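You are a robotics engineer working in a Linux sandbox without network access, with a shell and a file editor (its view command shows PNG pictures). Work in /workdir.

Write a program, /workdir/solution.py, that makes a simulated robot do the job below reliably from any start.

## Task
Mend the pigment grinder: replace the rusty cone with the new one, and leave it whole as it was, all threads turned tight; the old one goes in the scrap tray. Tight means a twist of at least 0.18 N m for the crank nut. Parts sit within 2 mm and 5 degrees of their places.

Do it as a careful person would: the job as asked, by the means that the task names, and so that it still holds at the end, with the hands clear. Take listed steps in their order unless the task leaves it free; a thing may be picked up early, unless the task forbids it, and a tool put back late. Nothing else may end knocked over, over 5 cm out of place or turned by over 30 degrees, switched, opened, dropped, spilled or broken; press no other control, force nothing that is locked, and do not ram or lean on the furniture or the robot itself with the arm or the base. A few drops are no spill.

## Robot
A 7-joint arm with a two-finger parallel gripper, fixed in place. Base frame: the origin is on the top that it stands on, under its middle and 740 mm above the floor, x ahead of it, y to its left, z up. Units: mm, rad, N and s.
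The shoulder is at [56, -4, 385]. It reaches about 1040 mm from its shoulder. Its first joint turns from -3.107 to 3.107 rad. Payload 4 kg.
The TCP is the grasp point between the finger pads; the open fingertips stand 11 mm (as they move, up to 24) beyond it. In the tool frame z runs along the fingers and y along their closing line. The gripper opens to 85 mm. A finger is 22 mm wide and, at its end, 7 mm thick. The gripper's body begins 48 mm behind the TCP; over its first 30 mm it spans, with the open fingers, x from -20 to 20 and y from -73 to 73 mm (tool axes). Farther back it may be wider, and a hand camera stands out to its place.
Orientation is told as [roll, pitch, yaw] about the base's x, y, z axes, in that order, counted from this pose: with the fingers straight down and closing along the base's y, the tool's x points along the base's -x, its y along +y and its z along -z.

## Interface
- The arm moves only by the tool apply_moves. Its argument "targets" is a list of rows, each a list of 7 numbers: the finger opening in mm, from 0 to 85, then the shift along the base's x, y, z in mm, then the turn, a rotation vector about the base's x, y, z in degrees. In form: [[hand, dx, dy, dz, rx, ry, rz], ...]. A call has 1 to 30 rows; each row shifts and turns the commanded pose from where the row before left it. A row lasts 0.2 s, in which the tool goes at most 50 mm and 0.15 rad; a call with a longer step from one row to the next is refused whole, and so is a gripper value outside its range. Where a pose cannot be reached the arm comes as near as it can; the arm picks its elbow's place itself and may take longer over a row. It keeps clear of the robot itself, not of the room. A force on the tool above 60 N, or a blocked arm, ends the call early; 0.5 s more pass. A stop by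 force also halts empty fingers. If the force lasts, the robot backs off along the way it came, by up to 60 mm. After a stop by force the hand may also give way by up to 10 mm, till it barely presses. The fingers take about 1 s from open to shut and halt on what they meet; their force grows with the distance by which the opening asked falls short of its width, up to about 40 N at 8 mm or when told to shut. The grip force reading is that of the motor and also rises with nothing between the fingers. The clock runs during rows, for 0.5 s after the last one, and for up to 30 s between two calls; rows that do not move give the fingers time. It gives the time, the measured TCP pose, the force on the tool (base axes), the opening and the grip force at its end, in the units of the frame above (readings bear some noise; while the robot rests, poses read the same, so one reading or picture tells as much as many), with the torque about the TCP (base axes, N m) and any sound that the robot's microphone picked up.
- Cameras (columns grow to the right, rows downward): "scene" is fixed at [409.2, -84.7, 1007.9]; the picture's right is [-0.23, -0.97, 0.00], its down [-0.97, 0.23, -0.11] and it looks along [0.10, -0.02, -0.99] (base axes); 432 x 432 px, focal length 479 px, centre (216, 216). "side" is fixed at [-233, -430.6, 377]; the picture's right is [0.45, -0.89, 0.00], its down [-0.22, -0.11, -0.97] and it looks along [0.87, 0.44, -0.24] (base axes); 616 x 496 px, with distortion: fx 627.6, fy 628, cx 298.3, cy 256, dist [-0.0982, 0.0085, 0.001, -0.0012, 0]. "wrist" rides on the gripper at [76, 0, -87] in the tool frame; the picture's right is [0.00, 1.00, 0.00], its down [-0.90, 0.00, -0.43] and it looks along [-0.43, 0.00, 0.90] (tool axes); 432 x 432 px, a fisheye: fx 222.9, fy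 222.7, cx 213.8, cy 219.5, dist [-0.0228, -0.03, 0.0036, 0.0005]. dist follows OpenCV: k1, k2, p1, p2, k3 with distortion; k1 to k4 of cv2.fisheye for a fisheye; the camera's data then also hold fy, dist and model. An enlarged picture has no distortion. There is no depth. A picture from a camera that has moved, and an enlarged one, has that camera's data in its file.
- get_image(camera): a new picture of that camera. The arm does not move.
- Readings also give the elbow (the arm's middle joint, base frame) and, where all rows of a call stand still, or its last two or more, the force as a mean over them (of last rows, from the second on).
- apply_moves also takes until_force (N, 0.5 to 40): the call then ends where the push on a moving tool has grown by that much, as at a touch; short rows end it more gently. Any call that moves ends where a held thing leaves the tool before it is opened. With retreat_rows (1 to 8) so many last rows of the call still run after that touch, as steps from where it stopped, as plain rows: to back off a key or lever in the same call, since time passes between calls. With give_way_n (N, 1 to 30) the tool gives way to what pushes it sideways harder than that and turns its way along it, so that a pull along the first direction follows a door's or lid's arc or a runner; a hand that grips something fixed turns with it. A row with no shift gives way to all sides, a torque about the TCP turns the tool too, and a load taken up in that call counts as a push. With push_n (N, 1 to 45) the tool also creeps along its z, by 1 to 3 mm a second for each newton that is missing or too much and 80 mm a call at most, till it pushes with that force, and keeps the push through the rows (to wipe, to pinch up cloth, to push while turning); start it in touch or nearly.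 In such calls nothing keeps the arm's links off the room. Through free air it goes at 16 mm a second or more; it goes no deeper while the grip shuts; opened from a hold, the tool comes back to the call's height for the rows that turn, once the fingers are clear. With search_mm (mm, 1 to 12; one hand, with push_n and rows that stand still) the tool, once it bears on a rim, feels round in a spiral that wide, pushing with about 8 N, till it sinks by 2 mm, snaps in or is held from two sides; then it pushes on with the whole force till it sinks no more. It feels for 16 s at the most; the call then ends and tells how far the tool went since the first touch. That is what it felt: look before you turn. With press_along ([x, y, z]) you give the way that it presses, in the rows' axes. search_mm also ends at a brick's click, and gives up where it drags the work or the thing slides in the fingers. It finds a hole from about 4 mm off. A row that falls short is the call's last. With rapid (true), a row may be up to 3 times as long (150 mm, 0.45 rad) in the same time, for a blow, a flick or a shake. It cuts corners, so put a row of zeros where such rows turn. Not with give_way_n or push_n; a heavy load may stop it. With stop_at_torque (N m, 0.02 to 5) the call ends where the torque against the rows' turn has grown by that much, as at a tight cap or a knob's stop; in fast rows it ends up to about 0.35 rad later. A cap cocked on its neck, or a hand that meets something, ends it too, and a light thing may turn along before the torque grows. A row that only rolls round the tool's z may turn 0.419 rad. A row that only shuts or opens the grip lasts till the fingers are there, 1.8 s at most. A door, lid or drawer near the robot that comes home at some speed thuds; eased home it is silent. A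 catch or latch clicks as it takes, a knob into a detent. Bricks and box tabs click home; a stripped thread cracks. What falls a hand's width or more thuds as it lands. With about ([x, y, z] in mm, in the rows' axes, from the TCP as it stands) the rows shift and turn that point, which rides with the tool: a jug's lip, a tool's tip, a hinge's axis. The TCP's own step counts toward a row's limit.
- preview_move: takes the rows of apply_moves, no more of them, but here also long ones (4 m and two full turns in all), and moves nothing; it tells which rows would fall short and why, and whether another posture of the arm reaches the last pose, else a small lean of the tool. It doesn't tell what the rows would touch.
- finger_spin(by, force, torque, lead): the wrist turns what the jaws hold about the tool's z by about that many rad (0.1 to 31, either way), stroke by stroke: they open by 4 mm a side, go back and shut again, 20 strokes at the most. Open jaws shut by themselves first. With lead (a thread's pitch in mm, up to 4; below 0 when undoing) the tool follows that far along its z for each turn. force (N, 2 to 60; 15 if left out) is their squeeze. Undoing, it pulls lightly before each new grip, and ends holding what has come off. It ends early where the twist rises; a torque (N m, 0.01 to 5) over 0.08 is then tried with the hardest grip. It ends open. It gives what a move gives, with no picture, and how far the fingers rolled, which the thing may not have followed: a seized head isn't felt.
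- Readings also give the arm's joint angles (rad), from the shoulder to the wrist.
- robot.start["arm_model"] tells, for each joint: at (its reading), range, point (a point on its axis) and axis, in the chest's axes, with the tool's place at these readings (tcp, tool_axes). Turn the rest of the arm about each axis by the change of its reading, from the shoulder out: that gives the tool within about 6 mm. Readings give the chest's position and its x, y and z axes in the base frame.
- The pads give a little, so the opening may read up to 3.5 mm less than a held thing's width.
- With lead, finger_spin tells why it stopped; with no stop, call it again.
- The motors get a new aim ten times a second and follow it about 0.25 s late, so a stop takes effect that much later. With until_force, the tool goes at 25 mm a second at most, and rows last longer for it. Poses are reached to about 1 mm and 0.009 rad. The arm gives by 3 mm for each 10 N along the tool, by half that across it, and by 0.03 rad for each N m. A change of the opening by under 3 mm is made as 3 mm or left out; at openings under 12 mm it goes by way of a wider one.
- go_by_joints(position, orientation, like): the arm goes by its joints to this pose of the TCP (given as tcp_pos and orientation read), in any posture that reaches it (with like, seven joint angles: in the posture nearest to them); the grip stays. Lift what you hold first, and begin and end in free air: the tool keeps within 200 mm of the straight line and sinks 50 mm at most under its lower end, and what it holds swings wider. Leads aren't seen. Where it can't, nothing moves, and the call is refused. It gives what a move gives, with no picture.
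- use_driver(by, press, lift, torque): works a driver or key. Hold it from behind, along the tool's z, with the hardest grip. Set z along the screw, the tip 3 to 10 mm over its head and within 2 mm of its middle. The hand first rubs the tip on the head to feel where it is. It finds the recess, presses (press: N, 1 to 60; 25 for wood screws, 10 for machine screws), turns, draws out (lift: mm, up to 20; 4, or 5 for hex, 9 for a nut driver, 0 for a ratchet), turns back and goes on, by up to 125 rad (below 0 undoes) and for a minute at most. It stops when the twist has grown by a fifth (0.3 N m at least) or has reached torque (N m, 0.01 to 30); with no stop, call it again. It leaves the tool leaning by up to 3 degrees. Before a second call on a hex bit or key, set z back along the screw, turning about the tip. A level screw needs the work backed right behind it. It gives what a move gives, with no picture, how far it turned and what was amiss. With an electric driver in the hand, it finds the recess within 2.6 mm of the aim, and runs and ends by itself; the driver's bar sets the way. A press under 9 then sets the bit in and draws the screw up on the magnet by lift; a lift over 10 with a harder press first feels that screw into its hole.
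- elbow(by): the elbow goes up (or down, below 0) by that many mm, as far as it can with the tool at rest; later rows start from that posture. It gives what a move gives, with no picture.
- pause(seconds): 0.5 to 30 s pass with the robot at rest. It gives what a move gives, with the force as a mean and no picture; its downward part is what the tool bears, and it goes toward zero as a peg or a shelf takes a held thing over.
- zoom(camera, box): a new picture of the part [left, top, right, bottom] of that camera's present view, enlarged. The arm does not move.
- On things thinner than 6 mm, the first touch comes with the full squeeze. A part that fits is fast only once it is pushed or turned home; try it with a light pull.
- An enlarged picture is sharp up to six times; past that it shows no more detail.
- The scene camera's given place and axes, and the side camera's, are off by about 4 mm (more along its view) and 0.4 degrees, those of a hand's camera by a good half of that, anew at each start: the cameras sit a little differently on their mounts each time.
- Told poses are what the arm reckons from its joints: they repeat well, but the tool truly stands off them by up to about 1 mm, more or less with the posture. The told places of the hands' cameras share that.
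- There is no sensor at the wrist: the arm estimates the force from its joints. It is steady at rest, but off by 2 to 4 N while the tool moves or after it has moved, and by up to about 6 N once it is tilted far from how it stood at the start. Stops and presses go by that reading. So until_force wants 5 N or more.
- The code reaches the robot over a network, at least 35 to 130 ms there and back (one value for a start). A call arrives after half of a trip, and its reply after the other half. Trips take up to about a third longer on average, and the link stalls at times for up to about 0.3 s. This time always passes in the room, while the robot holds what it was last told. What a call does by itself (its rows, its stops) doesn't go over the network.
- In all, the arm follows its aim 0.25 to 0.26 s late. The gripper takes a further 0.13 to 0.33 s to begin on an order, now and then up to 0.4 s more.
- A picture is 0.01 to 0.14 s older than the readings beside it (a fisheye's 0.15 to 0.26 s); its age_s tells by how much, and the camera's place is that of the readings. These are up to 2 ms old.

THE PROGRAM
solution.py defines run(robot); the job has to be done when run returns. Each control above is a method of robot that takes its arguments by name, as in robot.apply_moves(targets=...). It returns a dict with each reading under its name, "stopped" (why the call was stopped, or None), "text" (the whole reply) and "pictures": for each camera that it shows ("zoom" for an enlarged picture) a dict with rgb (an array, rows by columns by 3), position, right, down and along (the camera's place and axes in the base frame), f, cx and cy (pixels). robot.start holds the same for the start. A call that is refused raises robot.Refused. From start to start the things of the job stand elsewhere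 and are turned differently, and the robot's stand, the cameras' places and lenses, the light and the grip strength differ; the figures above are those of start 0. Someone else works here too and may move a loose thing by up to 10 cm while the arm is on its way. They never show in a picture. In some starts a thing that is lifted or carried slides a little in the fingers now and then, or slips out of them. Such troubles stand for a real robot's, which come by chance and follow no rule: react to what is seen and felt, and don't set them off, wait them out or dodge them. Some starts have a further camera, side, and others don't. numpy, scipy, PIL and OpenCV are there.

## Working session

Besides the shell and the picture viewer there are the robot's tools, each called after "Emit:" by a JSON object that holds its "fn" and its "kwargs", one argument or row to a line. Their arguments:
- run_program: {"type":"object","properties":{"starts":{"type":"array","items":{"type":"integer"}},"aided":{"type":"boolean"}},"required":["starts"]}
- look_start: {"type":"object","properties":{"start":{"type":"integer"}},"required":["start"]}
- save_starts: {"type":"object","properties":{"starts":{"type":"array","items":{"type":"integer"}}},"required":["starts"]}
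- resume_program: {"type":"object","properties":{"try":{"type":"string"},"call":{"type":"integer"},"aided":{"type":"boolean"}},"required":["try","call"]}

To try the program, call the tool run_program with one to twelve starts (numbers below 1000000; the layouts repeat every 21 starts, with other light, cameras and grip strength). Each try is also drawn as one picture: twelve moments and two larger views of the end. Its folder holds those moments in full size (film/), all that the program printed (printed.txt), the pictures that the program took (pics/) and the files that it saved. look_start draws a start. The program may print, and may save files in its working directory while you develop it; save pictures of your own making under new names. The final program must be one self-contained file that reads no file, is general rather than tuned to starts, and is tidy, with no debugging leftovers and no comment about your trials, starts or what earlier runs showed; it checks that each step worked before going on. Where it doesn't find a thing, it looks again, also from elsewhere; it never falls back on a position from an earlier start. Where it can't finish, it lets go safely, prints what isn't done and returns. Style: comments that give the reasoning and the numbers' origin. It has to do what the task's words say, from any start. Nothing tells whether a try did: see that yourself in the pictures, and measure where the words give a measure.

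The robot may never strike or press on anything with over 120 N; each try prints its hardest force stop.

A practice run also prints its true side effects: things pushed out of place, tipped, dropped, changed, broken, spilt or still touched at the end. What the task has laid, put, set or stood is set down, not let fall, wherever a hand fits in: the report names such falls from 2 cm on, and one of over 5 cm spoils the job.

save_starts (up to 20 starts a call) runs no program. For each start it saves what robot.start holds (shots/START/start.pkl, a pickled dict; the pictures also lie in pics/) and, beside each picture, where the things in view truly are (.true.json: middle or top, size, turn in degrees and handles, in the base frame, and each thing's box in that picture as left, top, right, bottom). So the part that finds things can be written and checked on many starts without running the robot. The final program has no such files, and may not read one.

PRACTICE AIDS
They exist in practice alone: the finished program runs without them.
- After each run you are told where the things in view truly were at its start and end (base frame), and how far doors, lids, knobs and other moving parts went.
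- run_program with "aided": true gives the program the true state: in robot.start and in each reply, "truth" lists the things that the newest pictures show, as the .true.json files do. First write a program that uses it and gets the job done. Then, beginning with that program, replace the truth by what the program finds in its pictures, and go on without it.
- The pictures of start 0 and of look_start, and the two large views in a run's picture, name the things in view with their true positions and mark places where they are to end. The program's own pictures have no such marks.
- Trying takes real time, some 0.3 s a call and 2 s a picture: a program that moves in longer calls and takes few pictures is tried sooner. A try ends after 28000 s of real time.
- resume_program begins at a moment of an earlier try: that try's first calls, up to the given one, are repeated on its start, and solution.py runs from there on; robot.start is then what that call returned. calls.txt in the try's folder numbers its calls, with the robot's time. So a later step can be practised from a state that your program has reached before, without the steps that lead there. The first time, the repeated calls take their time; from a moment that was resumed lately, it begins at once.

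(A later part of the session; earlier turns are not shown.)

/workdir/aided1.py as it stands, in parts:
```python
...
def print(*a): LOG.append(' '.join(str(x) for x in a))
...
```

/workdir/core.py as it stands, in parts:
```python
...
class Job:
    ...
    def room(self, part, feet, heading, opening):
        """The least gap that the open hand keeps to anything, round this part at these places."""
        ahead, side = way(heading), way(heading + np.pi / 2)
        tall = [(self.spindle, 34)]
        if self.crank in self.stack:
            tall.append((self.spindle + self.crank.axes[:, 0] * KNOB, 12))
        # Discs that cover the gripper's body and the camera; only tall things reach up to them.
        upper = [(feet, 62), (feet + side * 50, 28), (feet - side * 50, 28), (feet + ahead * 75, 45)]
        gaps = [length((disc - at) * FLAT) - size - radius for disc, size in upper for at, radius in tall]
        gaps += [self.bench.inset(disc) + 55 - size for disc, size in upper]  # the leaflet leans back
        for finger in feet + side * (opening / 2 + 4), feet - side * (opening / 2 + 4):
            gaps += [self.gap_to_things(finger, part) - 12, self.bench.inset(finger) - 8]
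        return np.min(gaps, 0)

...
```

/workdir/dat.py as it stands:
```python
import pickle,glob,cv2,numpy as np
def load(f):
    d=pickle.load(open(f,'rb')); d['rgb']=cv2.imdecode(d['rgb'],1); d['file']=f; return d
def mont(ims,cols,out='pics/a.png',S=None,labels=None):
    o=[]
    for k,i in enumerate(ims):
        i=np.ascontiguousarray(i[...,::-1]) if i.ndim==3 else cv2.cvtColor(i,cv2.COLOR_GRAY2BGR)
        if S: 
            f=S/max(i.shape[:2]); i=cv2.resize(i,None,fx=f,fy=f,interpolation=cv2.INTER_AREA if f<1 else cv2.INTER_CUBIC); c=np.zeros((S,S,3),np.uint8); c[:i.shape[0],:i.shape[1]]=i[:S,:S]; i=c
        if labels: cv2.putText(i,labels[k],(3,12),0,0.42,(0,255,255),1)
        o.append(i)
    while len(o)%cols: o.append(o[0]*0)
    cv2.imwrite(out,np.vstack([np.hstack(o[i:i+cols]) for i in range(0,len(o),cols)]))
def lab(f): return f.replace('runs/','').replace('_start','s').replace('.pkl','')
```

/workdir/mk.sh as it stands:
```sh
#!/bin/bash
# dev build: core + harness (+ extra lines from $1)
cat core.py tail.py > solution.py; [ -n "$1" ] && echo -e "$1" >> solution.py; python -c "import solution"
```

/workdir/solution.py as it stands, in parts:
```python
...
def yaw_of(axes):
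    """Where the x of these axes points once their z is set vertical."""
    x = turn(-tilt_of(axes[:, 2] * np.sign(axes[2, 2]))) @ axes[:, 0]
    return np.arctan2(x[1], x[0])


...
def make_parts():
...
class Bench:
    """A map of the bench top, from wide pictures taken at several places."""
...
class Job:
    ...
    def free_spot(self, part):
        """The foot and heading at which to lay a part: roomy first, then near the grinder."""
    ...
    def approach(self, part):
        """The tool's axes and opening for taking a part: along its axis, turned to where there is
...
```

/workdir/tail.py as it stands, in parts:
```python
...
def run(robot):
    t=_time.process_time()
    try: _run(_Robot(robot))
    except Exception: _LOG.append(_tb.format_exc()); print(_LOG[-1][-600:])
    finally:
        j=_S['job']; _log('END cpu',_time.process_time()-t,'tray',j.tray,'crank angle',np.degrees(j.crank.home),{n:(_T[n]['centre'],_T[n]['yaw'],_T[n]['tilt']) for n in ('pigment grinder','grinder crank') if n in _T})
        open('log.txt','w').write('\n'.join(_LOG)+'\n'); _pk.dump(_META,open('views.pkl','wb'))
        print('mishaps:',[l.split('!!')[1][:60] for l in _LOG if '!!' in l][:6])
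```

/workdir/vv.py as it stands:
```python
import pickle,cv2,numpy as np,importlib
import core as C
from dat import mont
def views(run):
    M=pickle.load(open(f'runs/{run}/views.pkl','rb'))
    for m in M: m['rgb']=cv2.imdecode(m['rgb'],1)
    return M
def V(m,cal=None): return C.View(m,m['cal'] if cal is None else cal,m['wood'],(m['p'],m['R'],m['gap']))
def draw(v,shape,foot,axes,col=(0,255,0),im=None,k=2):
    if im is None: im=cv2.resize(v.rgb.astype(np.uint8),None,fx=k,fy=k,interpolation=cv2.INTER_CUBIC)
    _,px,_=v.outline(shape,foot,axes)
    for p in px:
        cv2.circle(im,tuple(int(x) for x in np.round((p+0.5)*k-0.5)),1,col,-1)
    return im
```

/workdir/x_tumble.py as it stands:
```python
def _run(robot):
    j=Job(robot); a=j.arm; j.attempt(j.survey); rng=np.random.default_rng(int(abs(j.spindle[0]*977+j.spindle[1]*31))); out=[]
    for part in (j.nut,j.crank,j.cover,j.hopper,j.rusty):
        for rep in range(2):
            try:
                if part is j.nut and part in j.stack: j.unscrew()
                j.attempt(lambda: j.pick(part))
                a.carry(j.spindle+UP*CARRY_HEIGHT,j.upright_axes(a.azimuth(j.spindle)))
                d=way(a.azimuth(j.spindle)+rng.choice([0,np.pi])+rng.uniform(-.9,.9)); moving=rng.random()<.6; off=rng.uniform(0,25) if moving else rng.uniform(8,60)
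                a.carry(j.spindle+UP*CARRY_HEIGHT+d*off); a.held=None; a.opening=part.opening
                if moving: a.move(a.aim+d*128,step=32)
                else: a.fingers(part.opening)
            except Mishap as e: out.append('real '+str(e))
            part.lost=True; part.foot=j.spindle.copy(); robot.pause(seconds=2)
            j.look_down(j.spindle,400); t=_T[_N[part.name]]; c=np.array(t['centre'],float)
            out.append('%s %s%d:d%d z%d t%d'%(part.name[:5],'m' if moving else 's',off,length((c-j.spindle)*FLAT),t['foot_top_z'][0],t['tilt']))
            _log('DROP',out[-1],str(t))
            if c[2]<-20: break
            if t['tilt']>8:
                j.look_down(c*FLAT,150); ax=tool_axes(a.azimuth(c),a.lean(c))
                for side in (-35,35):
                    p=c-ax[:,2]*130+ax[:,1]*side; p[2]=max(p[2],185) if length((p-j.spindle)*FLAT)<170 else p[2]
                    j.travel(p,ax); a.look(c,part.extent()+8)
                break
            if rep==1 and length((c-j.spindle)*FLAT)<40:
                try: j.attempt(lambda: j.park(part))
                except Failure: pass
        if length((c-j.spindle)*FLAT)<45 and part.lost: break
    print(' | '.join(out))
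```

Emit:
{"fn": "run_program", "kwargs": {
  "starts": [0,3,4,5,6,10,13,19],
  "aided": true
}}

```text
start 0: the program ran to its end; ended at 205 s after 114 calls; force stops 0; side effects: none; picture: runs/016_start0/film.png
truly, at the start (base frame, mm): pigment grinder middle [435.0, -20.0, 65.0], turned -11.0 degrees; new cone middle [213.0, -12.0, 25.0], turned -17.0 degrees; grinder hopper middle [435.0, -20.0, 68.0], turned -11.0 degrees; hopper cover middle [435.0, -20.0, 95.0], turned -11.0 degrees; grinder crank middle [464.0, -25.0, 121.0], turned -11.0 degrees; crank nut middle [435.0, -20.0, 128.0], turned -11.0 degrees; scrap top [736.0, -11.0, 4.0], turned 7.0 degrees; letter r block middle [200.0, -132.0, 12.0], turned -14.0 degrees
truly, at the end (base frame, mm): pigment grinder middle [435.0, -19.0, 65.0], turned -11.0 degrees; new cone middle [213.0, -12.0, 25.0], turned -17.0 degrees; grinder hopper middle [435.0, -19.0, 68.0], turned -11.0 degrees; hopper cover middle [435.0, -19.0, 95.0], turned -11.0 degrees; grinder crank middle [465.0, -25.0, 120.0], turned -11.0 degrees; crank nut middle [535.0, 74.0, 14.0], turned 7.0 degrees; scrap top [736.0, -11.0, 4.0], turned 7.0 degrees; grinder leaflet middle [450.0, 181.0, 133.0], turned -1.0 degrees; spares board middle [213.0, -12.0, 9.0], turned -17.0 degrees; letter r block middle [200.0, -132.0, 12.0], turned -14.0 degrees; scrap tray middle [736.0, -11.0, 13.0], turned 7.0 degrees
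in min
    return _wrapreduction(a, np.minimum, 'min', axis, None, out,
                          keepdims=keepdims, initial=initial, where=where)
    return ufunc.reduce(obj, axis, dtype, out, **passkwargs)
           ~~~~~~~~~~~~^^^^^^^^^^^^^^^^^^^^^^^^^^^^^^^^^^^^^
ValueError: setting an array element with a sequence. The requested array has an inhomogeneous shape after 1 dimensions. The detected shape was (16,) + inhomogeneous part.

mishaps: []

start 3: the program ran to its end; ended at 189 s after 113 calls; force stops 0; side effects: none; picture: runs/016_start3/film.png
truly, at the start (base frame, mm): pigment grinder middle [466.0, -44.0, 65.0], turned 47.0 degrees; new cone middle [296.0, -29.0, 22.0], turned 173.0 degrees; grinder hopper middle [466.0, -44.0, 68.0], turned 47.0 degrees; hopper cover middle [466.0, -44.0, 95.0], turned 47.0 degrees; grinder crank middle [486.0, -23.0, 121.0], turned 47.0 degrees; crank nut middle [466.0, -44.0, 128.0], turned 47.0 degrees; scrap top [707.0, -1.0, 4.0], turned -4.0 degrees; etching paper middle [310.0, 420.0, 110.0], its own corners [[405.0, 345.0, 110.0], [405.0, 495.0, 110.0], [215.0, 495.0, 110.0], [215.0, 345.0, 110.0]], 100% lying open; grinder leaflet middle [466.0, 179.0, 133.0], turned 0.0 degrees; etching paper middle [310.0, 610.0, 110.0], its own corners [[405.0, 535.0, 110.0], [405.0, 685.0, 110.0], [215.0, 685.0, 110.0], [215.0, 535.0, 110.0]], 100% lying open
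truly, at the end (base frame, mm): pigment grinder middle [466.0, -44.0, 65.0], turned 47.0 degrees; new cone middle [296.0, -29.0, 22.0], turned 173.0 degrees; grinder hopper middle [466.0, -44.0, 68.0], turned 47.0 degrees; hopper cover middle [466.0, -44.0, 95.0], turned 47.0 degrees; grinder crank middle [486.0, -22.0, 120.0], turned 47.0 degrees; crank nut middle [557.0, -124.0, 9.0], turned 7.0 degrees; scrap top [707.0, -1.0, 4.0], turned -4.0 degrees; grinder leaflet middle [466.0, 179.0, 133.0], turned 0.0 degrees; spares board middle [240.0, 8.0, 9.0], turned 4.0 degrees; letter r block middle [200.0, -132.0, 12.0], turned -14.0 degrees; scrap tray middle [707.0, -1.0, 13.0], turned -4.0 degrees
in min
    return _wrapreduction(a, np.minimum, 'min', axis, None, out,
                          keepdims=keepdims, initial=initial, where=where)
    return ufunc.reduce(obj, axis, dtype, out, **passkwargs)
           ~~~~~~~~~~~~^^^^^^^^^^^^^^^^^^^^^^^^^^^^^^^^^^^^^
ValueError: setting an array element with a sequence. The requested array has an inhomogeneous shape after 1 dimensions. The detected shape was (16,) + inhomogeneous part.

mishaps: []

start 4: the program ran to its end; ended at 197 s after 121 calls; force stops 0; side effects: none; picture: runs/016_start4/film.png
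truly, at the start (base frame, mm): pigment grinder middle [467.0, -96.0, 65.0], turned 20.0 degrees; new cone middle [255.0, -72.0, 22.0], turned -33.0 degrees; grinder hopper middle [467.0, -96.0, 68.0], turned 20.0 degrees; hopper cover middle [467.0, -96.0, 95.0], turned 20.0 degrees; grinder crank middle [494.0, -86.0, 121.0], turned 20.0 degrees; crank nut middle [467.0, -96.0, 128.0], turned 20.0 degrees; scrap top [664.0, -56.0, 4.0], turned -18.0 degrees; letter r block middle [150.0, -182.0, 12.0], turned -14.0 degrees
truly, at the end (base frame, mm): pigment grinder middle [467.0, -96.0, 65.0], turned 20.0 degrees; new cone middle [255.0, -72.0, 22.0], turned -33.0 degrees; grinder hopper middle [467.0, -96.0, 68.0], turned 20.0 degrees; hopper cover middle [467.0, -96.0, 95.0], turned 20.0 degrees; grinder crank middle [495.0, -86.0, 120.0], turned 20.0 degrees; crank nut middle [409.0, -83.0, 21.0], turned 42.0 degrees; scrap top [664.0, -56.0, 4.0], turned -18.0 degrees; grinder leaflet middle [410.0, 132.0, 133.0], turned 0.0 degrees; spares board middle [195.0, -52.0, 9.0], turned 10.0 degrees; letter r block middle [150.0, -182.0, 12.0], turned -14.0 degrees; scrap tray middle [664.0, -56.0, 13.0], turned -18.0 degrees
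in min
    return _wrapreduction(a, np.minimum, 'min', axis, None, out,
                          keepdims=keepdims, initial=initial, where=where)
    return ufunc.reduce(obj, axis, dtype, out, **passkwargs)
           ~~~~~~~~~~~~^^^^^^^^^^^^^^^^^^^^^^^^^^^^^^^^^^^^^
ValueError: setting an array element with a sequence. The requested array has an inhomogeneous shape after 1 dimensions. The detected shape was (16,) + inhomogeneous part.

mishaps: []

start 5: the program ran to its end; ended at 186 s after 107 calls; force stops 0; side effects: hm nut on the floor; picture: runs/016_start5/film.png
truly, at the start (base frame, mm): pigment grinder middle [392.0, -70.0, 65.0], turned 33.0 degrees; new cone middle [250.0, 22.0, 25.0], turned -2.0 degrees; grinder hopper middle [392.0, -70.0, 68.0], turned 33.0 degrees; hopper cover middle [392.0, -70.0, 95.0], turned 33.0 degrees; grinder crank middle [417.0, -54.0, 121.0], turned 33.0 degrees; crank nut middle [392.0, -70.0, 128.0], turned 33.0 degrees; scrap top [734.0, -2.0, 4.0], turned -2.0 degrees; etching paper middle [310.0, 420.0, 110.0], its own corners [[405.0, 345.0, 110.0], [405.0, 495.0, 110.0], [215.0, 495.0, 110.0], [215.0, 345.0, 110.0]], 100% lying open; grinder leaflet middle [460.0, 182.0, 133.0], turned 0.0 degrees; etching paper middle [310.0, 610.0, 110.0], its own corners [[405.0, 535.0, 110.0], [405.0, 685.0, 110.0], [215.0, 685.0, 110.0], [215.0, 535.0, 110.0]], 100% lying open
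truly, at the end (base frame, mm): pigment grinder middle [392.0, -70.0, 65.0], turned 33.0 degrees; new cone middle [250.0, 22.0, 25.0], turned -2.0 degrees; grinder hopper middle [392.0, -70.0, 68.0], turned 33.0 degrees; hopper cover middle [392.0, -70.0, 95.0], turned 33.0 degrees; grinder crank middle [418.0, -53.0, 120.0], turned 33.0 degrees; crank nut middle [321.0, -614.0, -731.0], turned -37.0 degrees; scrap top [734.0, -2.0, 4.0], turned -2.0 degrees; spares board middle [250.0, 22.0, 9.0], turned -2.0 degrees; letter r block middle [200.0, -132.0, 12.0], turned -14.0 degrees; grinder leaflet middle [460.0, 182.0, 133.0], turned 0.0 degrees; scrap tray middle [734.0, -2.0, 13.0], turned -2.0 degrees
in min
    return _wrapreduction(a, np.minimum, 'min', axis, None, out,
                          keepdims=keepdims, initial=initial, where=where)
    return ufunc.reduce(obj, axis, dtype, out, **passkwargs)
           ~~~~~~~~~~~~^^^^^^^^^^^^^^^^^^^^^^^^^^^^^^^^^^^^^
ValueError: setting an array element with a sequence. The requested array has an inhomogeneous shape after 1 dimensions. The detected shape was (16,) + inhomogeneous part.

mishaps: [' MOVED crank nut (322.00 -471.00 -502.00) 17.00 -> (321.00 -']

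start 6: the program ran to its end; ended at 198 s after 113 calls; force stops 0; side effects: none; picture: runs/016_start6/film.png
truly, at the start (base frame, mm): pigment grinder middle [307.0, 250.0, 65.0], turned 4.0 degrees; new cone middle [189.0, 158.0, 23.0], turned -55.0 degrees; grinder hopper middle [307.0, 250.0, 68.0], turned 4.0 degrees; hopper cover middle [307.0, 250.0, 95.0], turned 4.0 degrees; grinder crank middle [336.0, 252.0, 121.0], turned 4.0 degrees; crank nut middle [307.0, 250.0, 128.0], turned 4.0 degrees; scrap top [428.0, 419.0, 4.0], turned 48.0 degrees; grinder leaflet middle [167.0, 427.0, 133.0], turned 44.0 degrees; etching paper middle [-113.0, 481.0, 110.0], its own corners [[7.0, 495.0, 110.0], [-99.0, 601.0, 110.0], [-233.0, 467.0, 110.0], [-127.0, 361.0, 110.0]], 100% lying open; etching paper middle [-247.0, 615.0, 110.0], its own corners [[-127.0, 629.0, 110.0], [-233.0, 735.0, 110.0], [-368.0, 601.0, 110.0], [-262.0, 495.0, 110.0]], 100% lying open
truly, at the end (base frame, mm): pigment grinder middle [307.0, 250.0, 65.0], turned 4.0 degrees; new cone middle [189.0, 158.0, 23.0], turned -55.0 degrees; grinder hopper middle [307.0, 250.0, 68.0], turned 4.0 degrees; hopper cover middle [307.0, 250.0, 95.0], turned 4.0 degrees; grinder crank middle [336.0, 252.0, 120.0], turned 4.0 degrees; crank nut middle [275.0, 203.0, 21.0], turned -109.0 degrees; scrap top [428.0, 419.0, 4.0], turned 48.0 degrees; spares board middle [128.0, 153.0, 9.0], turned 59.0 degrees; grinder leaflet middle [167.0, 427.0, 133.0], turned 44.0 degrees; letter r block middle [199.0, 13.0, 12.0], turned 31.0 degrees; scrap tray middle [428.0, 419.0, 13.0], turned 48.0 degrees
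in min
    return _wrapreduction(a, np.minimum, 'min', axis, None, out,
                          keepdims=keepdims, initial=initial, where=where)
    return ufunc.reduce(obj, axis, dtype, out, **passkwargs)
           ~~~~~~~~~~~~^^^^^^^^^^^^^^^^^^^^^^^^^^^^^^^^^^^^^
ValueError: setting an array element with a sequence. The requested array has an inhomogeneous shape after 1 dimensions. The detected shape was (16,) + inhomogeneous part.

mishaps: []

start 10: the program ran to its end; ended at 192 s after 114 calls; force stops 0; side effects: none; picture: runs/016_start10/film.png
truly, at the start (base frame, mm): pigment grinder middle [320.0, 360.0, 65.0], turned 81.0 degrees; new cone middle [128.0, 244.0, 22.0], turned 147.0 degrees; grinder hopper middle [320.0, 360.0, 68.0], turned 81.0 degrees; hopper cover middle [320.0, 360.0, 95.0], turned 81.0 degrees; grinder crank middle [324.0, 389.0, 121.0], turned 81.0 degrees; crank nut middle [320.0, 360.0, 128.0], turned 81.0 degrees; scrap top [470.0, 553.0, 4.0], turned 43.0 degrees; letter r block middle [199.0, 83.0, 12.0], turned 31.0 degrees
truly, at the end (base frame, mm): pigment grinder middle [320.0, 360.0, 65.0], turned 81.0 degrees; new cone middle [128.0, 244.0, 22.0], turned 147.0 degrees; grinder hopper middle [320.0, 360.0, 68.0], turned 81.0 degrees; hopper cover middle [320.0, 360.0, 95.0], turned 81.0 degrees; grinder crank middle [324.0, 389.0, 120.0], turned 81.0 degrees; crank nut middle [272.0, 457.0, 16.0], turned 18.0 degrees; scrap top [470.0, 553.0, 4.0], turned 43.0 degrees; grinder leaflet middle [161.0, 489.0, 133.0], turned 45.0 degrees; spares board middle [95.0, 203.0, 9.0], turned 52.0 degrees; letter r block middle [199.0, 83.0, 12.0], turned 31.0 degrees; scrap tray middle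 [470.0, 553.0, 13.0], turned 43.0 degrees
in min
    return _wrapreduction(a, np.minimum, 'min', axis, None, out,
                          keepdims=keepdims, initial=initial, where=where)
    return ufunc.reduce(obj, axis, dtype, out, **passkwargs)
           ~~~~~~~~~~~~^^^^^^^^^^^^^^^^^^^^^^^^^^^^^^^^^^^^^
ValueError: setting an array element with a sequence. The requested array has an inhomogeneous shape after 1 dimensions. The detected shape was (16,) + inhomogeneous part.

mishaps: []

start 13: the program ran to its end; ended at 194 s after 114 calls; force stops 0; side effects: none; picture: runs/016_start13/film.png
truly, at the start (base frame, mm): pigment grinder middle [236.0, 493.0, 65.0], turned 113.0 degrees; new cone middle [162.0, 277.0, 22.0], turned -164.0 degrees; grinder hopper middle [236.0, 493.0, 68.0], turned 113.0 degrees; hopper cover middle [236.0, 493.0, 95.0], turned 113.0 degrees; grinder crank middle [224.0, 520.0, 121.0], turned 113.0 degrees; crank nut middle [236.0, 493.0, 128.0], turned 113.0 degrees; scrap top [154.0, 714.0, 4.0], turned 95.0 degrees; grinder leaflet middle [-32.0, 460.0, 133.0], turned 90.0 degrees; etching paper middle [-270.0, 310.0, 110.0], its own corners [[-195.0, 405.0, 110.0], [-345.0, 405.0, 110.0], [-345.0, 215.0, 110.0], [-195.0, 215.0, 110.0]], 100% lying open; scrap tray middle [154.0, 714.0, 13.0], turned 95.0 degrees
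truly, at the end (base frame, mm): pigment grinder middle [236.0, 494.0, 65.0], turned 113.0 degrees; new cone middle [162.0, 277.0, 22.0], turned -164.0 degrees; grinder hopper middle [235.0, 494.0, 68.0], turned 113.0 degrees; hopper cover middle [236.0, 493.0, 95.0], turned 113.0 degrees; grinder crank middle [224.0, 521.0, 120.0], turned 112.0 degrees; crank nut middle [272.0, 401.0, 9.0], turned -28.0 degrees; scrap top [154.0, 714.0, 4.0], turned 95.0 degrees; grinder leaflet middle [-32.0, 460.0, 133.0], turned 90.0 degrees; spares board middle [157.0, 224.0, 9.0], turned 97.0 degrees; letter r block middle [282.0, 200.0, 12.0], turned 76.0 degrees; scrap tray middle [154.0, 714.0, 13.0], turned 95.0 degrees
in min
    return _wrapreduction(a, np.minimum, 'min', axis, None, out,
                          keepdims=keepdims, initial=initial, where=where)
    return ufunc.reduce(obj, axis, dtype, out, **passkwargs)
           ~~~~~~~~~~~~^^^^^^^^^^^^^^^^^^^^^^^^^^^^^^^^^^^^^
ValueError: setting an array element with a sequence. The requested array has an inhomogeneous shape after 1 dimensions. The detected shape was (16,) + inhomogeneous part.

mishaps: []

start 19: the program ran to its end; ended at 197 s after 116 calls; force stops 0; side effects: none; picture: runs/016_start19/film.png
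truly, at the start (base frame, mm): pigment grinder middle [233.0, 488.0, 65.0], turned 117.0 degrees; new cone middle [154.0, 235.0, 25.0], turned 110.0 degrees; grinder hopper middle [233.0, 488.0, 68.0], turned 117.0 degrees; hopper cover middle [233.0, 488.0, 95.0], turned 117.0 degrees; grinder crank middle [219.0, 514.0, 121.0], turned 117.0 degrees; crank nut middle [233.0, 488.0, 128.0], turned 117.0 degrees; scrap top [159.0, 662.0, 4.0], turned 72.0 degrees; letter r block middle [282.0, 200.0, 12.0], turned 76.0 degrees; scrap tray middle [159.0, 662.0, 13.0], turned 72.0 degrees; spares board middle [154.0, 235.0, 9.0], turned 110.0 degrees; grinder leaflet middle [-32.0, 442.0, 133.0], turned 90.0 degrees
truly, at the end (base frame, mm): pigment grinder middle [233.0, 488.0, 65.0], turned 117.0 degrees; new cone middle [154.0, 235.0, 25.0], turned 110.0 degrees; grinder hopper middle [233.0, 488.0, 68.0], turned 117.0 degrees; hopper cover middle [233.0, 488.0, 95.0], turned 117.0 degrees; grinder crank middle [219.0, 514.0, 120.0], turned 117.0 degrees; crank nut middle [307.0, 357.0, 9.0], turned -87.0 degrees; scrap top [159.0, 662.0, 4.0], turned 72.0 degrees; grinder leaflet middle [-32.0, 442.0, 133.0], turned 90.0 degrees; scrap tray middle [159.0, 662.0, 13.0], turned 72.0 degrees; spares board middle [154.0, 235.0, 9.0], turned 110.0 degrees; letter r block middle [282.0, 200.0, 12.0], turned 76.0 degrees; white flat box right back ear middle [184.0, 499.0, -168.0], turned to 0.0 degrees (shut 90.0, open 0.0); white flat box right side middle [185.0, 397.0, -168.0], turned to 0.0 degrees (shut 90.0, open 0.0); white flat box right lid wing middle [174.0, 600.0, -168.0], turned to 0.0 degrees (shut 90.0, open 0.0); white flat box right front ear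 middle [185.0, 295.0, -168.0], turned to -0.0 degrees (shut 90.0, open 0.0)
truly, parts that move: white flat box right back ear turns from 90 (shut) to 0 (open) degrees: 0 at the start, 0 to 0 on the way, 0 at the end; white flat box right side turns from 90 (shut) to 0 (open) degrees: 0 at the start, 0 to 0 on the way, 0 at the end; white flat box right lid wing turns from 90 (shut) to 0 (open) degrees: 0 at the start, 0 to 0 on the way, 0 at the end; white flat box right front ear turns from 90 (shut) to 0 (open) degrees: -0 at the start, -0 to -0 on the way, -0 at the end; watercolour tin lid turns from 0 (shut) to 112 (open) degrees: 112 at the start, 112 to 112 on the way, 112 at the end
in min
    return _wrapreduction(a, np.minimum, 'min', axis, None, out,
                          keepdims=keepdims, initial=initial, where=where)
    return ufunc.reduce(obj, axis, dtype, out, **passkwargs)
           ~~~~~~~~~~~~^^^^^^^^^^^^^^^^^^^^^^^^^^^^^^^^^^^^^
ValueError: setting an array element with a sequence. The requested array has an inhomogeneous shape after 1 dimensions. The detected shape was (16,) + inhomogeneous part.

mishaps: []
```

```bash
cd /workdir && sed -i 's/upper = \[(feet, 62), (feet + side \* 50, 28), (feet - side \* 50, 28), (feet + ahead \* 75, 45)\]/upper = [(feet + ahead * x + side * y, size)\n                 for x, y, size in ((0, 0, 62), (0, 50, 28), (0, -50, 28), (75, 0, 45))]/' core.py && grep -h DROP runs/016_start*/log.txt | cut -c1-42 | tr '\n' ';'; grep -h DROP runs/016_start0/log.txt | cut -c40-400; python - <<'E'
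from vv import *
ims=[];L=[]
for s in (0,3,4,6,10,13,19):
    M=views(f'016_start{s}')
    k=[i for i,m in enumerate(M) if m['tag'].startswith('_run')]
    if len(k)>2: ims+= [M[k[2]]['rgb'],M[k[3]]['rgb']]; L+=[f'{s} v{k[2]}',str(M[k[3]]['truth']['crank nut']['tilt'])]
mont(ims,4,'pics/a.png',300,L)
E
```

```text
  196 DROP nut s44:d136 z-5 t90 {'name': ';  185 DROP nut m3:d107 z-5 t123 {'name': ';  186 DROP nut s54:d100 z0 t180 {'name': ';  187 DROP nut m2:d150 z0 t180 {'name': 'c;  181 DROP nut m14:d120 z0 t180 {'name': ';  180 DROP nut m9:d58 z12 t0 {'name': 'cra;  183 DROP nut m22:d548 z-740 t180 {'name';  190 DROP nut m15:d56 z12 t180 {'name': ';: 'crank nut', 'centre': [535.0, 74.0, 14.0], 'size': [28.0, 28.0, 17.0], 'yaw': 7.0, 'tilt': 90, 'foot_top_z': [-5.0, 33.0]}
```

View /workdir/pics/a.png

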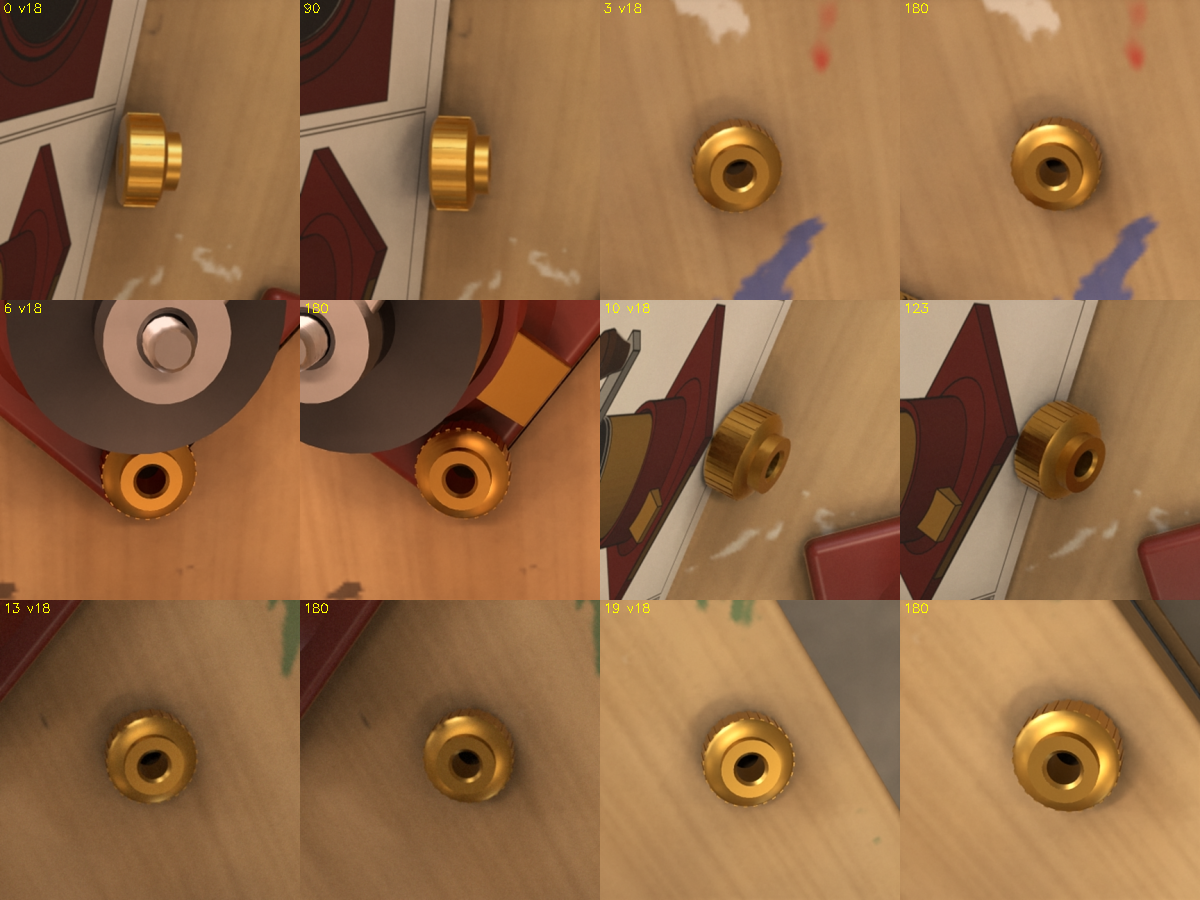

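```bash
cd /workdir && sed -i 's/    for part in (j.nut,j.crank,j.cover,j.hopper,j.rusty):/    j.attempt(lambda: j.park(j.nut))\n    for part in (j.crank,j.cover,j.hopper,j.rusty):/' x_tumble.py && sed -i 's/print(_LOG\[-1\]\[-600:\])/print(_LOG[-1][-200:])/' tail.py && ./mk.sh && cat x_tumble.py >> solution.py && cat > smoke.py <<'E'
# offline shape check of the planning code
from vv import *
M=views('012_start10'); 
class A(C.Arm):
    def __init__(s): s.pivot=np.array([60.,0,0]); s.held=None
j=C.Job.__new__(C.Job); j.arm=A(); j.parts=C.make_parts(); j.rusty,j.new,j.hopper,j.cover,j.crank,j.nut=j.parts
m=M[22]; j.spindle=m['spindle']; j.tray=np.array([470,553.,0]); j.bad_spots=[]
j.bench=C.Bench([V(M[k]) for k in (8,9,10)],j.spindle); j.stack=[j.rusty,j.hopper,j.cover,j.crank]
for p in j.parts: p.foot,p.axes=m['parts'][p.name]; p.lost=False
if __name__=='__main__':
    for p in j.parts: a,o=j.approach(p); print(p.name,round(np.degrees(C.yaw_of(a))),o,np.round(j.free_spot(p)[0]))
E
python smoke.py
```

```text
rusty cone 54 46 [433. 414.   0.]
new cone 75 46 [433. 414.   0.]
hopper 54 80 [445. 396.   0.]
cover 54 46 [445. 396.   0.]
crank 90 46 [445. 384.   0.]
nut 57 37 [433. 414.   0.]
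```

Emit:
{"fn": "run_program", "kwargs": {
  "starts": [0,3,5,6,13,19],
  "aided": true
}}

```text
start 0: the program ran to its end; ended at 375 s after 258 calls; force stops 0; side effects: fo r tipped; hm hopper on the floor; fo r on the floor; fo r was pushed out of place; hm cone worn was dropped, not set down; hm crank was dropped, not set down; picture: runs/017_start0/film.png
truly, at the start (base frame, mm): pigment grinder middle [435.0, -20.0, 65.0], turned -11.0 degrees; new cone middle [213.0, -12.0, 25.0], turned -17.0 degrees; grinder hopper middle [435.0, -20.0, 68.0], turned -11.0 degrees; hopper cover middle [435.0, -20.0, 95.0], turned -11.0 degrees; grinder crank middle [464.0, -25.0, 121.0], turned -11.0 degrees; crank nut middle [435.0, -20.0, 128.0], turned -11.0 degrees; scrap top [736.0, -11.0, 4.0], turned 7.0 degrees; letter r block middle [200.0, -132.0, 12.0], turned -14.0 degrees
truly, at the end (base frame, mm): pigment grinder middle [435.0, -19.0, 65.0], turned -11.0 degrees; new cone middle [213.0, -12.0, 25.0], turned -17.0 degrees; grinder hopper middle [-3672.0, -634.0, -712.0], turned 1.0 degrees; hopper cover middle [501.0, 7.0, 20.0], turned -61.0 degrees; grinder crank middle [556.0, -17.0, 8.0], turned -178.0 degrees; crank nut middle [320.0, -96.0, 9.0], turned -15.0 degrees; rusty cone middle [354.0, -114.0, 16.0], turned 68.0 degrees; scrap top [736.0, -11.0, 4.0], turned 7.0 degrees; spares board middle [213.0, -12.0, 9.0], turned -17.0 degrees; grinder leaflet middle [450.0, 181.0, 133.0], turned -1.0 degrees
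crank s17:d116 z-16 t167 | cover s58:d71 z-9 t29 | hoppe m4:d1 z46 t0 | hoppe s35:d2091 z-750 t90 | rusty m1:d123 z-13 t109
mishaps: [' MOVED grinder crank (482.00 -19.00 164.00) -2.00 -> (551.00', ' MOVED hopper cover (487.00 9.00 161.00) -25.00 -> (501.00 7', ' MOVED grinder crank (551.00 -11.00 8.00) 175.00 -> (556.00 ', ' MOVED grinder hopper (442.00 -20.00 173.00) -11.00 -> (435.', ' MOVED grinder hopper (402.00 -32.00 174.00) -7.00 -> (219.0', ' MOVED letter r block (200.00 -132.00 12.00) -14.00 -> (190.']

start 3: the program ran to its end; ended at 301 s after 208 calls; force stops 0; side effects: hm hopper on the floor; hm cone worn was dropped, not set down; hm hopper was dropped, not set down; hm crank was dropped, not set down; hm cover was dropped, not set down; picture: runs/017_start3/film.png
truly, at the start (base frame, mm): pigment grinder middle [466.0, -44.0, 65.0], turned 47.0 degrees; new cone middle [296.0, -29.0, 22.0], turned 173.0 degrees; grinder hopper middle [466.0, -44.0, 68.0], turned 47.0 degrees; hopper cover middle [466.0, -44.0, 95.0], turned 47.0 degrees; grinder crank middle [486.0, -23.0, 121.0], turned 47.0 degrees; crank nut middle [466.0, -44.0, 128.0], turned 47.0 degrees; scrap top [707.0, -1.0, 4.0], turned -4.0 degrees; etching paper middle [310.0, 420.0, 110.0], its own corners [[405.0, 345.0, 110.0], [405.0, 495.0, 110.0], [215.0, 495.0, 110.0], [215.0, 345.0, 110.0]], 100% lying open; grinder leaflet middle [466.0, 179.0, 133.0], turned 0.0 degrees; etching paper middle [310.0, 610.0, 110.0], its own corners [[405.0, 535.0, 110.0], [405.0, 685.0, 110.0], [215.0, 685.0, 110.0], [215.0, 535.0, 110.0]], 100% lying open
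truly, at the end (base frame, mm): pigment grinder middle [466.0, -44.0, 65.0], turned 47.0 degrees; new cone middle [296.0, -29.0, 22.0], turned 173.0 degrees; grinder hopper middle [2137.0, -245.0, -712.0], turned -4.0 degrees; hopper cover middle [363.0, 67.0, 13.0], turned 14.0 degrees; grinder crank middle [553.0, -93.0, 11.0], turned 64.0 degrees; crank nut middle [583.0, -100.0, 9.0], turned 57.0 degrees; rusty cone middle [375.0, 15.0, 16.0], turned 111.0 degrees; scrap top [707.0, -1.0, 4.0], turned -4.0 degrees; spares board middle [240.0, 8.0, 9.0], turned 4.0 degrees; grinder leaflet middle [466.0, 180.0, 133.0], turned 0.0 degrees; letter r block middle [200.0, -132.0, 12.0], turned -14.0 degrees; scrap tray middle [707.0, -1.0, 13.0], turned -4.0 degrees
crank s54:d99 z-5 t84 | cover s41:d104 z0 t180 | hoppe m14:d1130 z-746 t90 | rusty m6:d109 z-13 t109
mishaps: [' MOVED grinder crank (536.00 -83.00 163.00) -5.00 -> (553.00', ' MOVED hopper cover (437.00 -14.00 161.00) 48.00 -> (399.00 ', ' MOVED grinder hopper (453.00 -51.00 172.00) 48.00 -> (362.0', ' MOVED grinder hopper (362.00 -308.00 -471.00) -142.00 -> (9', ' MOVED grinder hopper (970.00 -156.00 -712.00) -4.00 -> (127', ' MOVED grinder hopper (1276.00 -179.00 -712.00) -4.00 -> (15']

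start 5: the program ran to its end; ended at 308 s after 203 calls; force stops 0; side effects: hm cover on the floor; hm crank on the floor; hm cone worn was dropped, not set down; hm crank was dropped, not set down; hm hopper was dropped, not set down; hm cover was dropped, not set down; picture: runs/017_start5/film.png
truly, at the start (base frame, mm): pigment grinder middle [392.0, -70.0, 65.0], turned 33.0 degrees; new cone middle [250.0, 22.0, 25.0], turned -2.0 degrees; grinder hopper middle [392.0, -70.0, 68.0], turned 33.0 degrees; hopper cover middle [392.0, -70.0, 95.0], turned 33.0 degrees; grinder crank middle [417.0, -54.0, 121.0], turned 33.0 degrees; crank nut middle [392.0, -70.0, 128.0], turned 33.0 degrees; scrap top [734.0, -2.0, 4.0], turned -2.0 degrees; etching paper middle [310.0, 420.0, 110.0], its own corners [[405.0, 345.0, 110.0], [405.0, 495.0, 110.0], [215.0, 495.0, 110.0], [215.0, 345.0, 110.0]], 100% lying open; grinder leaflet middle [460.0, 182.0, 133.0], turned 0.0 degrees; etching paper middle [310.0, 610.0, 110.0], its own corners [[405.0, 535.0, 110.0], [405.0, 685.0, 110.0], [215.0, 685.0, 110.0], [215.0, 535.0, 110.0]], 100% lying open
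truly, at the end (base frame, mm): pigment grinder middle [392.0, -70.0, 65.0], turned 33.0 degrees; new cone middle [250.0, 22.0, 25.0], turned -2.0 degrees; grinder hopper middle [537.0, -118.0, 30.0], turned 67.0 degrees; hopper cover middle [592.0, -592.0, -729.0], turned 109.0 degrees; grinder crank middle [107.0, -29.0, -729.0], turned 167.0 degrees; crank nut middle [511.0, -123.0, 9.0], turned 55.0 degrees; rusty cone middle [308.0, -8.0, 16.0], turned 34.0 degrees; scrap top [734.0, -2.0, 4.0], turned -2.0 degrees; spares board middle [250.0, 22.0, 9.0], turned -2.0 degrees; letter r block middle [200.0, -132.0, 12.0], turned -14.0 degrees; grinder leaflet middle [460.0, 182.0, 133.0], turned 0.0 degrees
crank m7:d288 z-745 t84 | cover m4:d558 z-740 t0 | hoppe m4:d151 z-4 t160 | rusty m21:d104 z-13 t109
mishaps: [' MOVED grinder crank (414.00 -76.00 163.00) -11.00 -> (107.0', ' MOVED grinder crank (107.00 -316.00 -710.00) -141.00 -> (10', ' MOVED hopper cover (388.00 -72.00 160.00) 33.00 -> (401.00 ', ' MOVED hopper cover (401.00 -418.00 -578.00) 95.00 -> (592.0', ' MOVED grinder hopper (397.00 -71.00 172.00) 33.00 -> (537.0', ' MOVED crank nut (504.00 -122.00 9.00) 47.00 -> (511.00 -123']

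start 6: the program ran to its end; ended at 353 s after 244 calls; force stops 0; side effects: hm cone worn was dropped, not set down; hm hopper was dropped, not set down; hm crank was dropped, not set down; hm cover was dropped, not set down; picture: runs/017_start6/film.png
truly, at the start (base frame, mm): pigment grinder middle [307.0, 250.0, 65.0], turned 4.0 degrees; new cone middle [189.0, 158.0, 23.0], turned -55.0 degrees; grinder hopper middle [307.0, 250.0, 68.0], turned 4.0 degrees; hopper cover middle [307.0, 250.0, 95.0], turned 4.0 degrees; grinder crank middle [336.0, 252.0, 121.0], turned 4.0 degrees; crank nut middle [307.0, 250.0, 128.0], turned 4.0 degrees; scrap top [428.0, 419.0, 4.0], turned 48.0 degrees; grinder leaflet middle [167.0, 427.0, 133.0], turned 44.0 degrees; etching paper middle [-113.0, 481.0, 110.0], its own corners [[7.0, 495.0, 110.0], [-99.0, 601.0, 110.0], [-233.0, 467.0, 110.0], [-127.0, 361.0, 110.0]], 100% lying open; etching paper middle [-247.0, 615.0, 110.0], its own corners [[-127.0, 629.0, 110.0], [-233.0, 735.0, 110.0], [-368.0, 601.0, 110.0], [-262.0, 495.0, 110.0]], 100% lying open
truly, at the end (base frame, mm): pigment grinder middle [307.0, 250.0, 65.0], turned 4.0 degrees; new cone middle [186.0, 157.0, 22.0], turned -49.0 degrees; grinder hopper middle [133.0, 222.0, 22.0], turned -172.0 degrees; hopper cover middle [235.0, 269.0, 11.0], turned -83.0 degrees; grinder crank middle [406.0, 187.0, 11.0], turned -80.0 degrees; crank nut middle [565.0, 386.0, 9.0], turned 13.0 degrees; rusty cone middle [203.0, 191.0, 16.0], turned 37.0 degrees; scrap top [428.0, 419.0, 4.0], turned 48.0 degrees; spares board middle [124.0, 142.0, 9.0], turned 69.0 degrees; letter r block middle [199.0, 13.0, 12.0], turned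 31.0 degrees; grinder leaflet middle [167.0, 427.0, 133.0], turned 44.0 degrees; scrap tray middle [428.0, 419.0, 13.0], turned 48.0 degrees
crank s23:d116 z-5 t84 | cover m12:d75 z0 t180 | hoppe s9:d0 z46 t0 | hoppe m12:d175 z0 t180 | rusty s34:d118 z-15 t110
mishaps: [' MOVED grinder crank (328.00 247.00 165.00) 46.00 -> (406.00', ' MOVED hopper cover (296.00 245.00 160.00) 4.00 -> (231.00 2', ' MOVED grinder hopper (300.00 241.00 171.00) 4.00 -> (306.00', ' MOVED grinder hopper (295.00 245.00 171.00) 3.00 -> (133.00', ' MOVED hopper cover (231.00 253.00 11.00) -108.00 -> (236.00', ' MOVED spares board (128.00 153.00 9.00) 59.00 -> (124.00 14']

start 13: the program ran to its end; ended at 348 s after 242 calls; force stops 0; side effects: hm cone worn on the floor; hm cone worn was dropped, not set down; hm hopper was dropped, not set down; hm cover was dropped, not set down; hm crank was dropped, not set down; picture: runs/017_start13/film.png
truly, at the start (base frame, mm): pigment grinder middle [236.0, 493.0, 65.0], turned 113.0 degrees; new cone middle [162.0, 277.0, 22.0], turned -164.0 degrees; grinder hopper middle [236.0, 493.0, 68.0], turned 113.0 degrees; hopper cover middle [236.0, 493.0, 95.0], turned 113.0 degrees; grinder crank middle [224.0, 520.0, 121.0], turned 113.0 degrees; crank nut middle [236.0, 493.0, 128.0], turned 113.0 degrees; scrap top [154.0, 714.0, 4.0], turned 95.0 degrees; grinder leaflet middle [-32.0, 460.0, 133.0], turned 90.0 degrees; etching paper middle [-270.0, 310.0, 110.0], its own corners [[-195.0, 405.0, 110.0], [-345.0, 405.0, 110.0], [-345.0, 215.0, 110.0], [-195.0, 215.0, 110.0]], 100% lying open; scrap tray middle [154.0, 714.0, 13.0], turned 95.0 degrees
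truly, at the end (base frame, mm): pigment grinder middle [236.0, 493.0, 65.0], turned 113.0 degrees; new cone middle [162.0, 277.0, 22.0], turned -164.0 degrees; grinder hopper middle [108.0, 457.0, 28.0], turned 102.0 degrees; hopper cover middle [172.0, 460.0, 17.0], turned -106.0 degrees; grinder crank middle [288.0, 628.0, 8.0], turned -107.0 degrees; crank nut middle [276.0, 355.0, 9.0], turned 128.0 degrees; rusty cone middle [675.0, 823.0, -723.0], turned 107.0 degrees; scrap top [154.0, 719.0, 4.0], turned 95.0 degrees; grinder leaflet middle [-32.0, 460.0, 133.0], turned 90.0 degrees; spares board middle [157.0, 224.0, 9.0], turned 97.0 degrees; letter r block middle [282.0, 200.0, 12.0], turned 76.0 degrees; scrap tray middle [154.0, 719.0, 13.0], turned 95.0 degrees
crank s8:d144 z-17 t166 | cover s31:d143 z0 t0 | cover m22:d62 z-7 t24 | hoppe m20:d131 z-6 t90 | rusty s58:d550 z-740 t0
mishaps: [' MOVED grinder crank (250.00 529.00 164.00) 70.00 -> (288.00', ' MOVED hopper cover (232.00 523.00 160.00) 113.00 -> (164.00', ' MOVED scrap tray (154.00 714.00 13.00) 95.00 -> (154.00 719', ' MOVED hopper cover (218.00 479.00 161.00) -112.00 -> (178.0', ' MOVED grinder hopper (217.00 484.00 173.00) 113.00 -> (108.', ' MOVED hopper cover (178.00 467.00 19.00) -97.00 -> (172.00 ']

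start 19: the program ran to its end; ended at 365 s after 241 calls; force stops 0; side effects: hm cone worn on the floor; hm cover on the floor; hm cone worn was dropped, not set down; hm hopper was dropped, not set down; hm cover was dropped, not set down; hm crank was dropped, not set down; picture: runs/017_start19/film.png
truly, at the start (base frame, mm): pigment grinder middle [233.0, 488.0, 65.0], turned 117.0 degrees; new cone middle [154.0, 235.0, 25.0], turned 110.0 degrees; grinder hopper middle [233.0, 488.0, 68.0], turned 117.0 degrees; hopper cover middle [233.0, 488.0, 95.0], turned 117.0 degrees; grinder crank middle [219.0, 514.0, 121.0], turned 117.0 degrees; crank nut middle [233.0, 488.0, 128.0], turned 117.0 degrees; scrap top [159.0, 662.0, 4.0], turned 72.0 degrees; letter r block middle [282.0, 200.0, 12.0], turned 76.0 degrees; scrap tray middle [159.0, 662.0, 13.0], turned 72.0 degrees; spares board middle [154.0, 235.0, 9.0], turned 110.0 degrees; grinder leaflet middle [-32.0, 442.0, 133.0], turned 90.0 degrees
truly, at the end (base frame, mm): pigment grinder middle [233.0, 488.0, 65.0], turned 117.0 degrees; new cone middle [154.0, 235.0, 25.0], turned 110.0 degrees; grinder hopper middle [269.0, 289.0, 28.0], turned -163.0 degrees; hopper cover middle [1081.0, 1426.0, -729.0], turned 105.0 degrees; grinder crank middle [145.0, 482.0, 8.0], turned -56.0 degrees; crank nut middle [276.0, 349.0, 9.0], turned 125.0 degrees; rusty cone middle [1208.0, 446.0, -724.0], turned 84.0 degrees; scrap top [159.0, 662.0, 4.0], turned 72.0 degrees; grinder leaflet middle [-32.0, 442.0, 133.0], turned 90.0 degrees; spares board middle [154.0, 235.0, 9.0], turned 110.0 degrees; scrap tray middle [159.0, 662.0, 13.0], turned 72.0 degrees; letter r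 block middle [282.0, 200.0, 12.0], turned 76.0 degrees
truly, parts that move: white flat box right back ear turns from 90 (shut) to 0 (open) degrees: 0 at the start, 0 to 0 on the way, 0 at the end; white flat box right side turns from 90 (shut) to 0 (open) degrees: 0 at the start, 0 to 0 on the way, 0 at the end; white flat box right lid wing turns from 90 (shut) to 0 (open) degrees: 0 at the start, 0 to 0 on the way, 0 at the end; white flat box right front ear turns from 90 (shut) to 0 (open) degrees: -0 at the start, -0 to -0 on the way, -0 at the end; watercolour tin lid turns from 0 (shut) to 112 (open) degrees: 112 at the start, 112 to 112 on the way, 112 at the end
crank m7:d168 z0 t0 | crank m7:d87 z-17 t166 | cover m17:d1265 z-740 t180 | hoppe m9:d201 z-8 t90 | rusty s57:d976 z-753 t109
mishaps: [' MOVED grinder crank (242.00 524.00 164.00) 70.00 -> (255.00', ' MOVED grinder crank (219.00 454.00 165.00) -109.00 -> (145.', ' MOVED hopper cover (247.00 496.00 160.00) 117.00 -> (983.00', ' MOVED hopper cover (983.00 1217.00 -702.00) -48.00 -> (1081', ' MOVED grinder hopper (231.00 478.00 171.00) 117.00 -> (217.', ' MOVED grinder hopper (217.00 274.00 28.00) 17.00 -> (269.00']
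```

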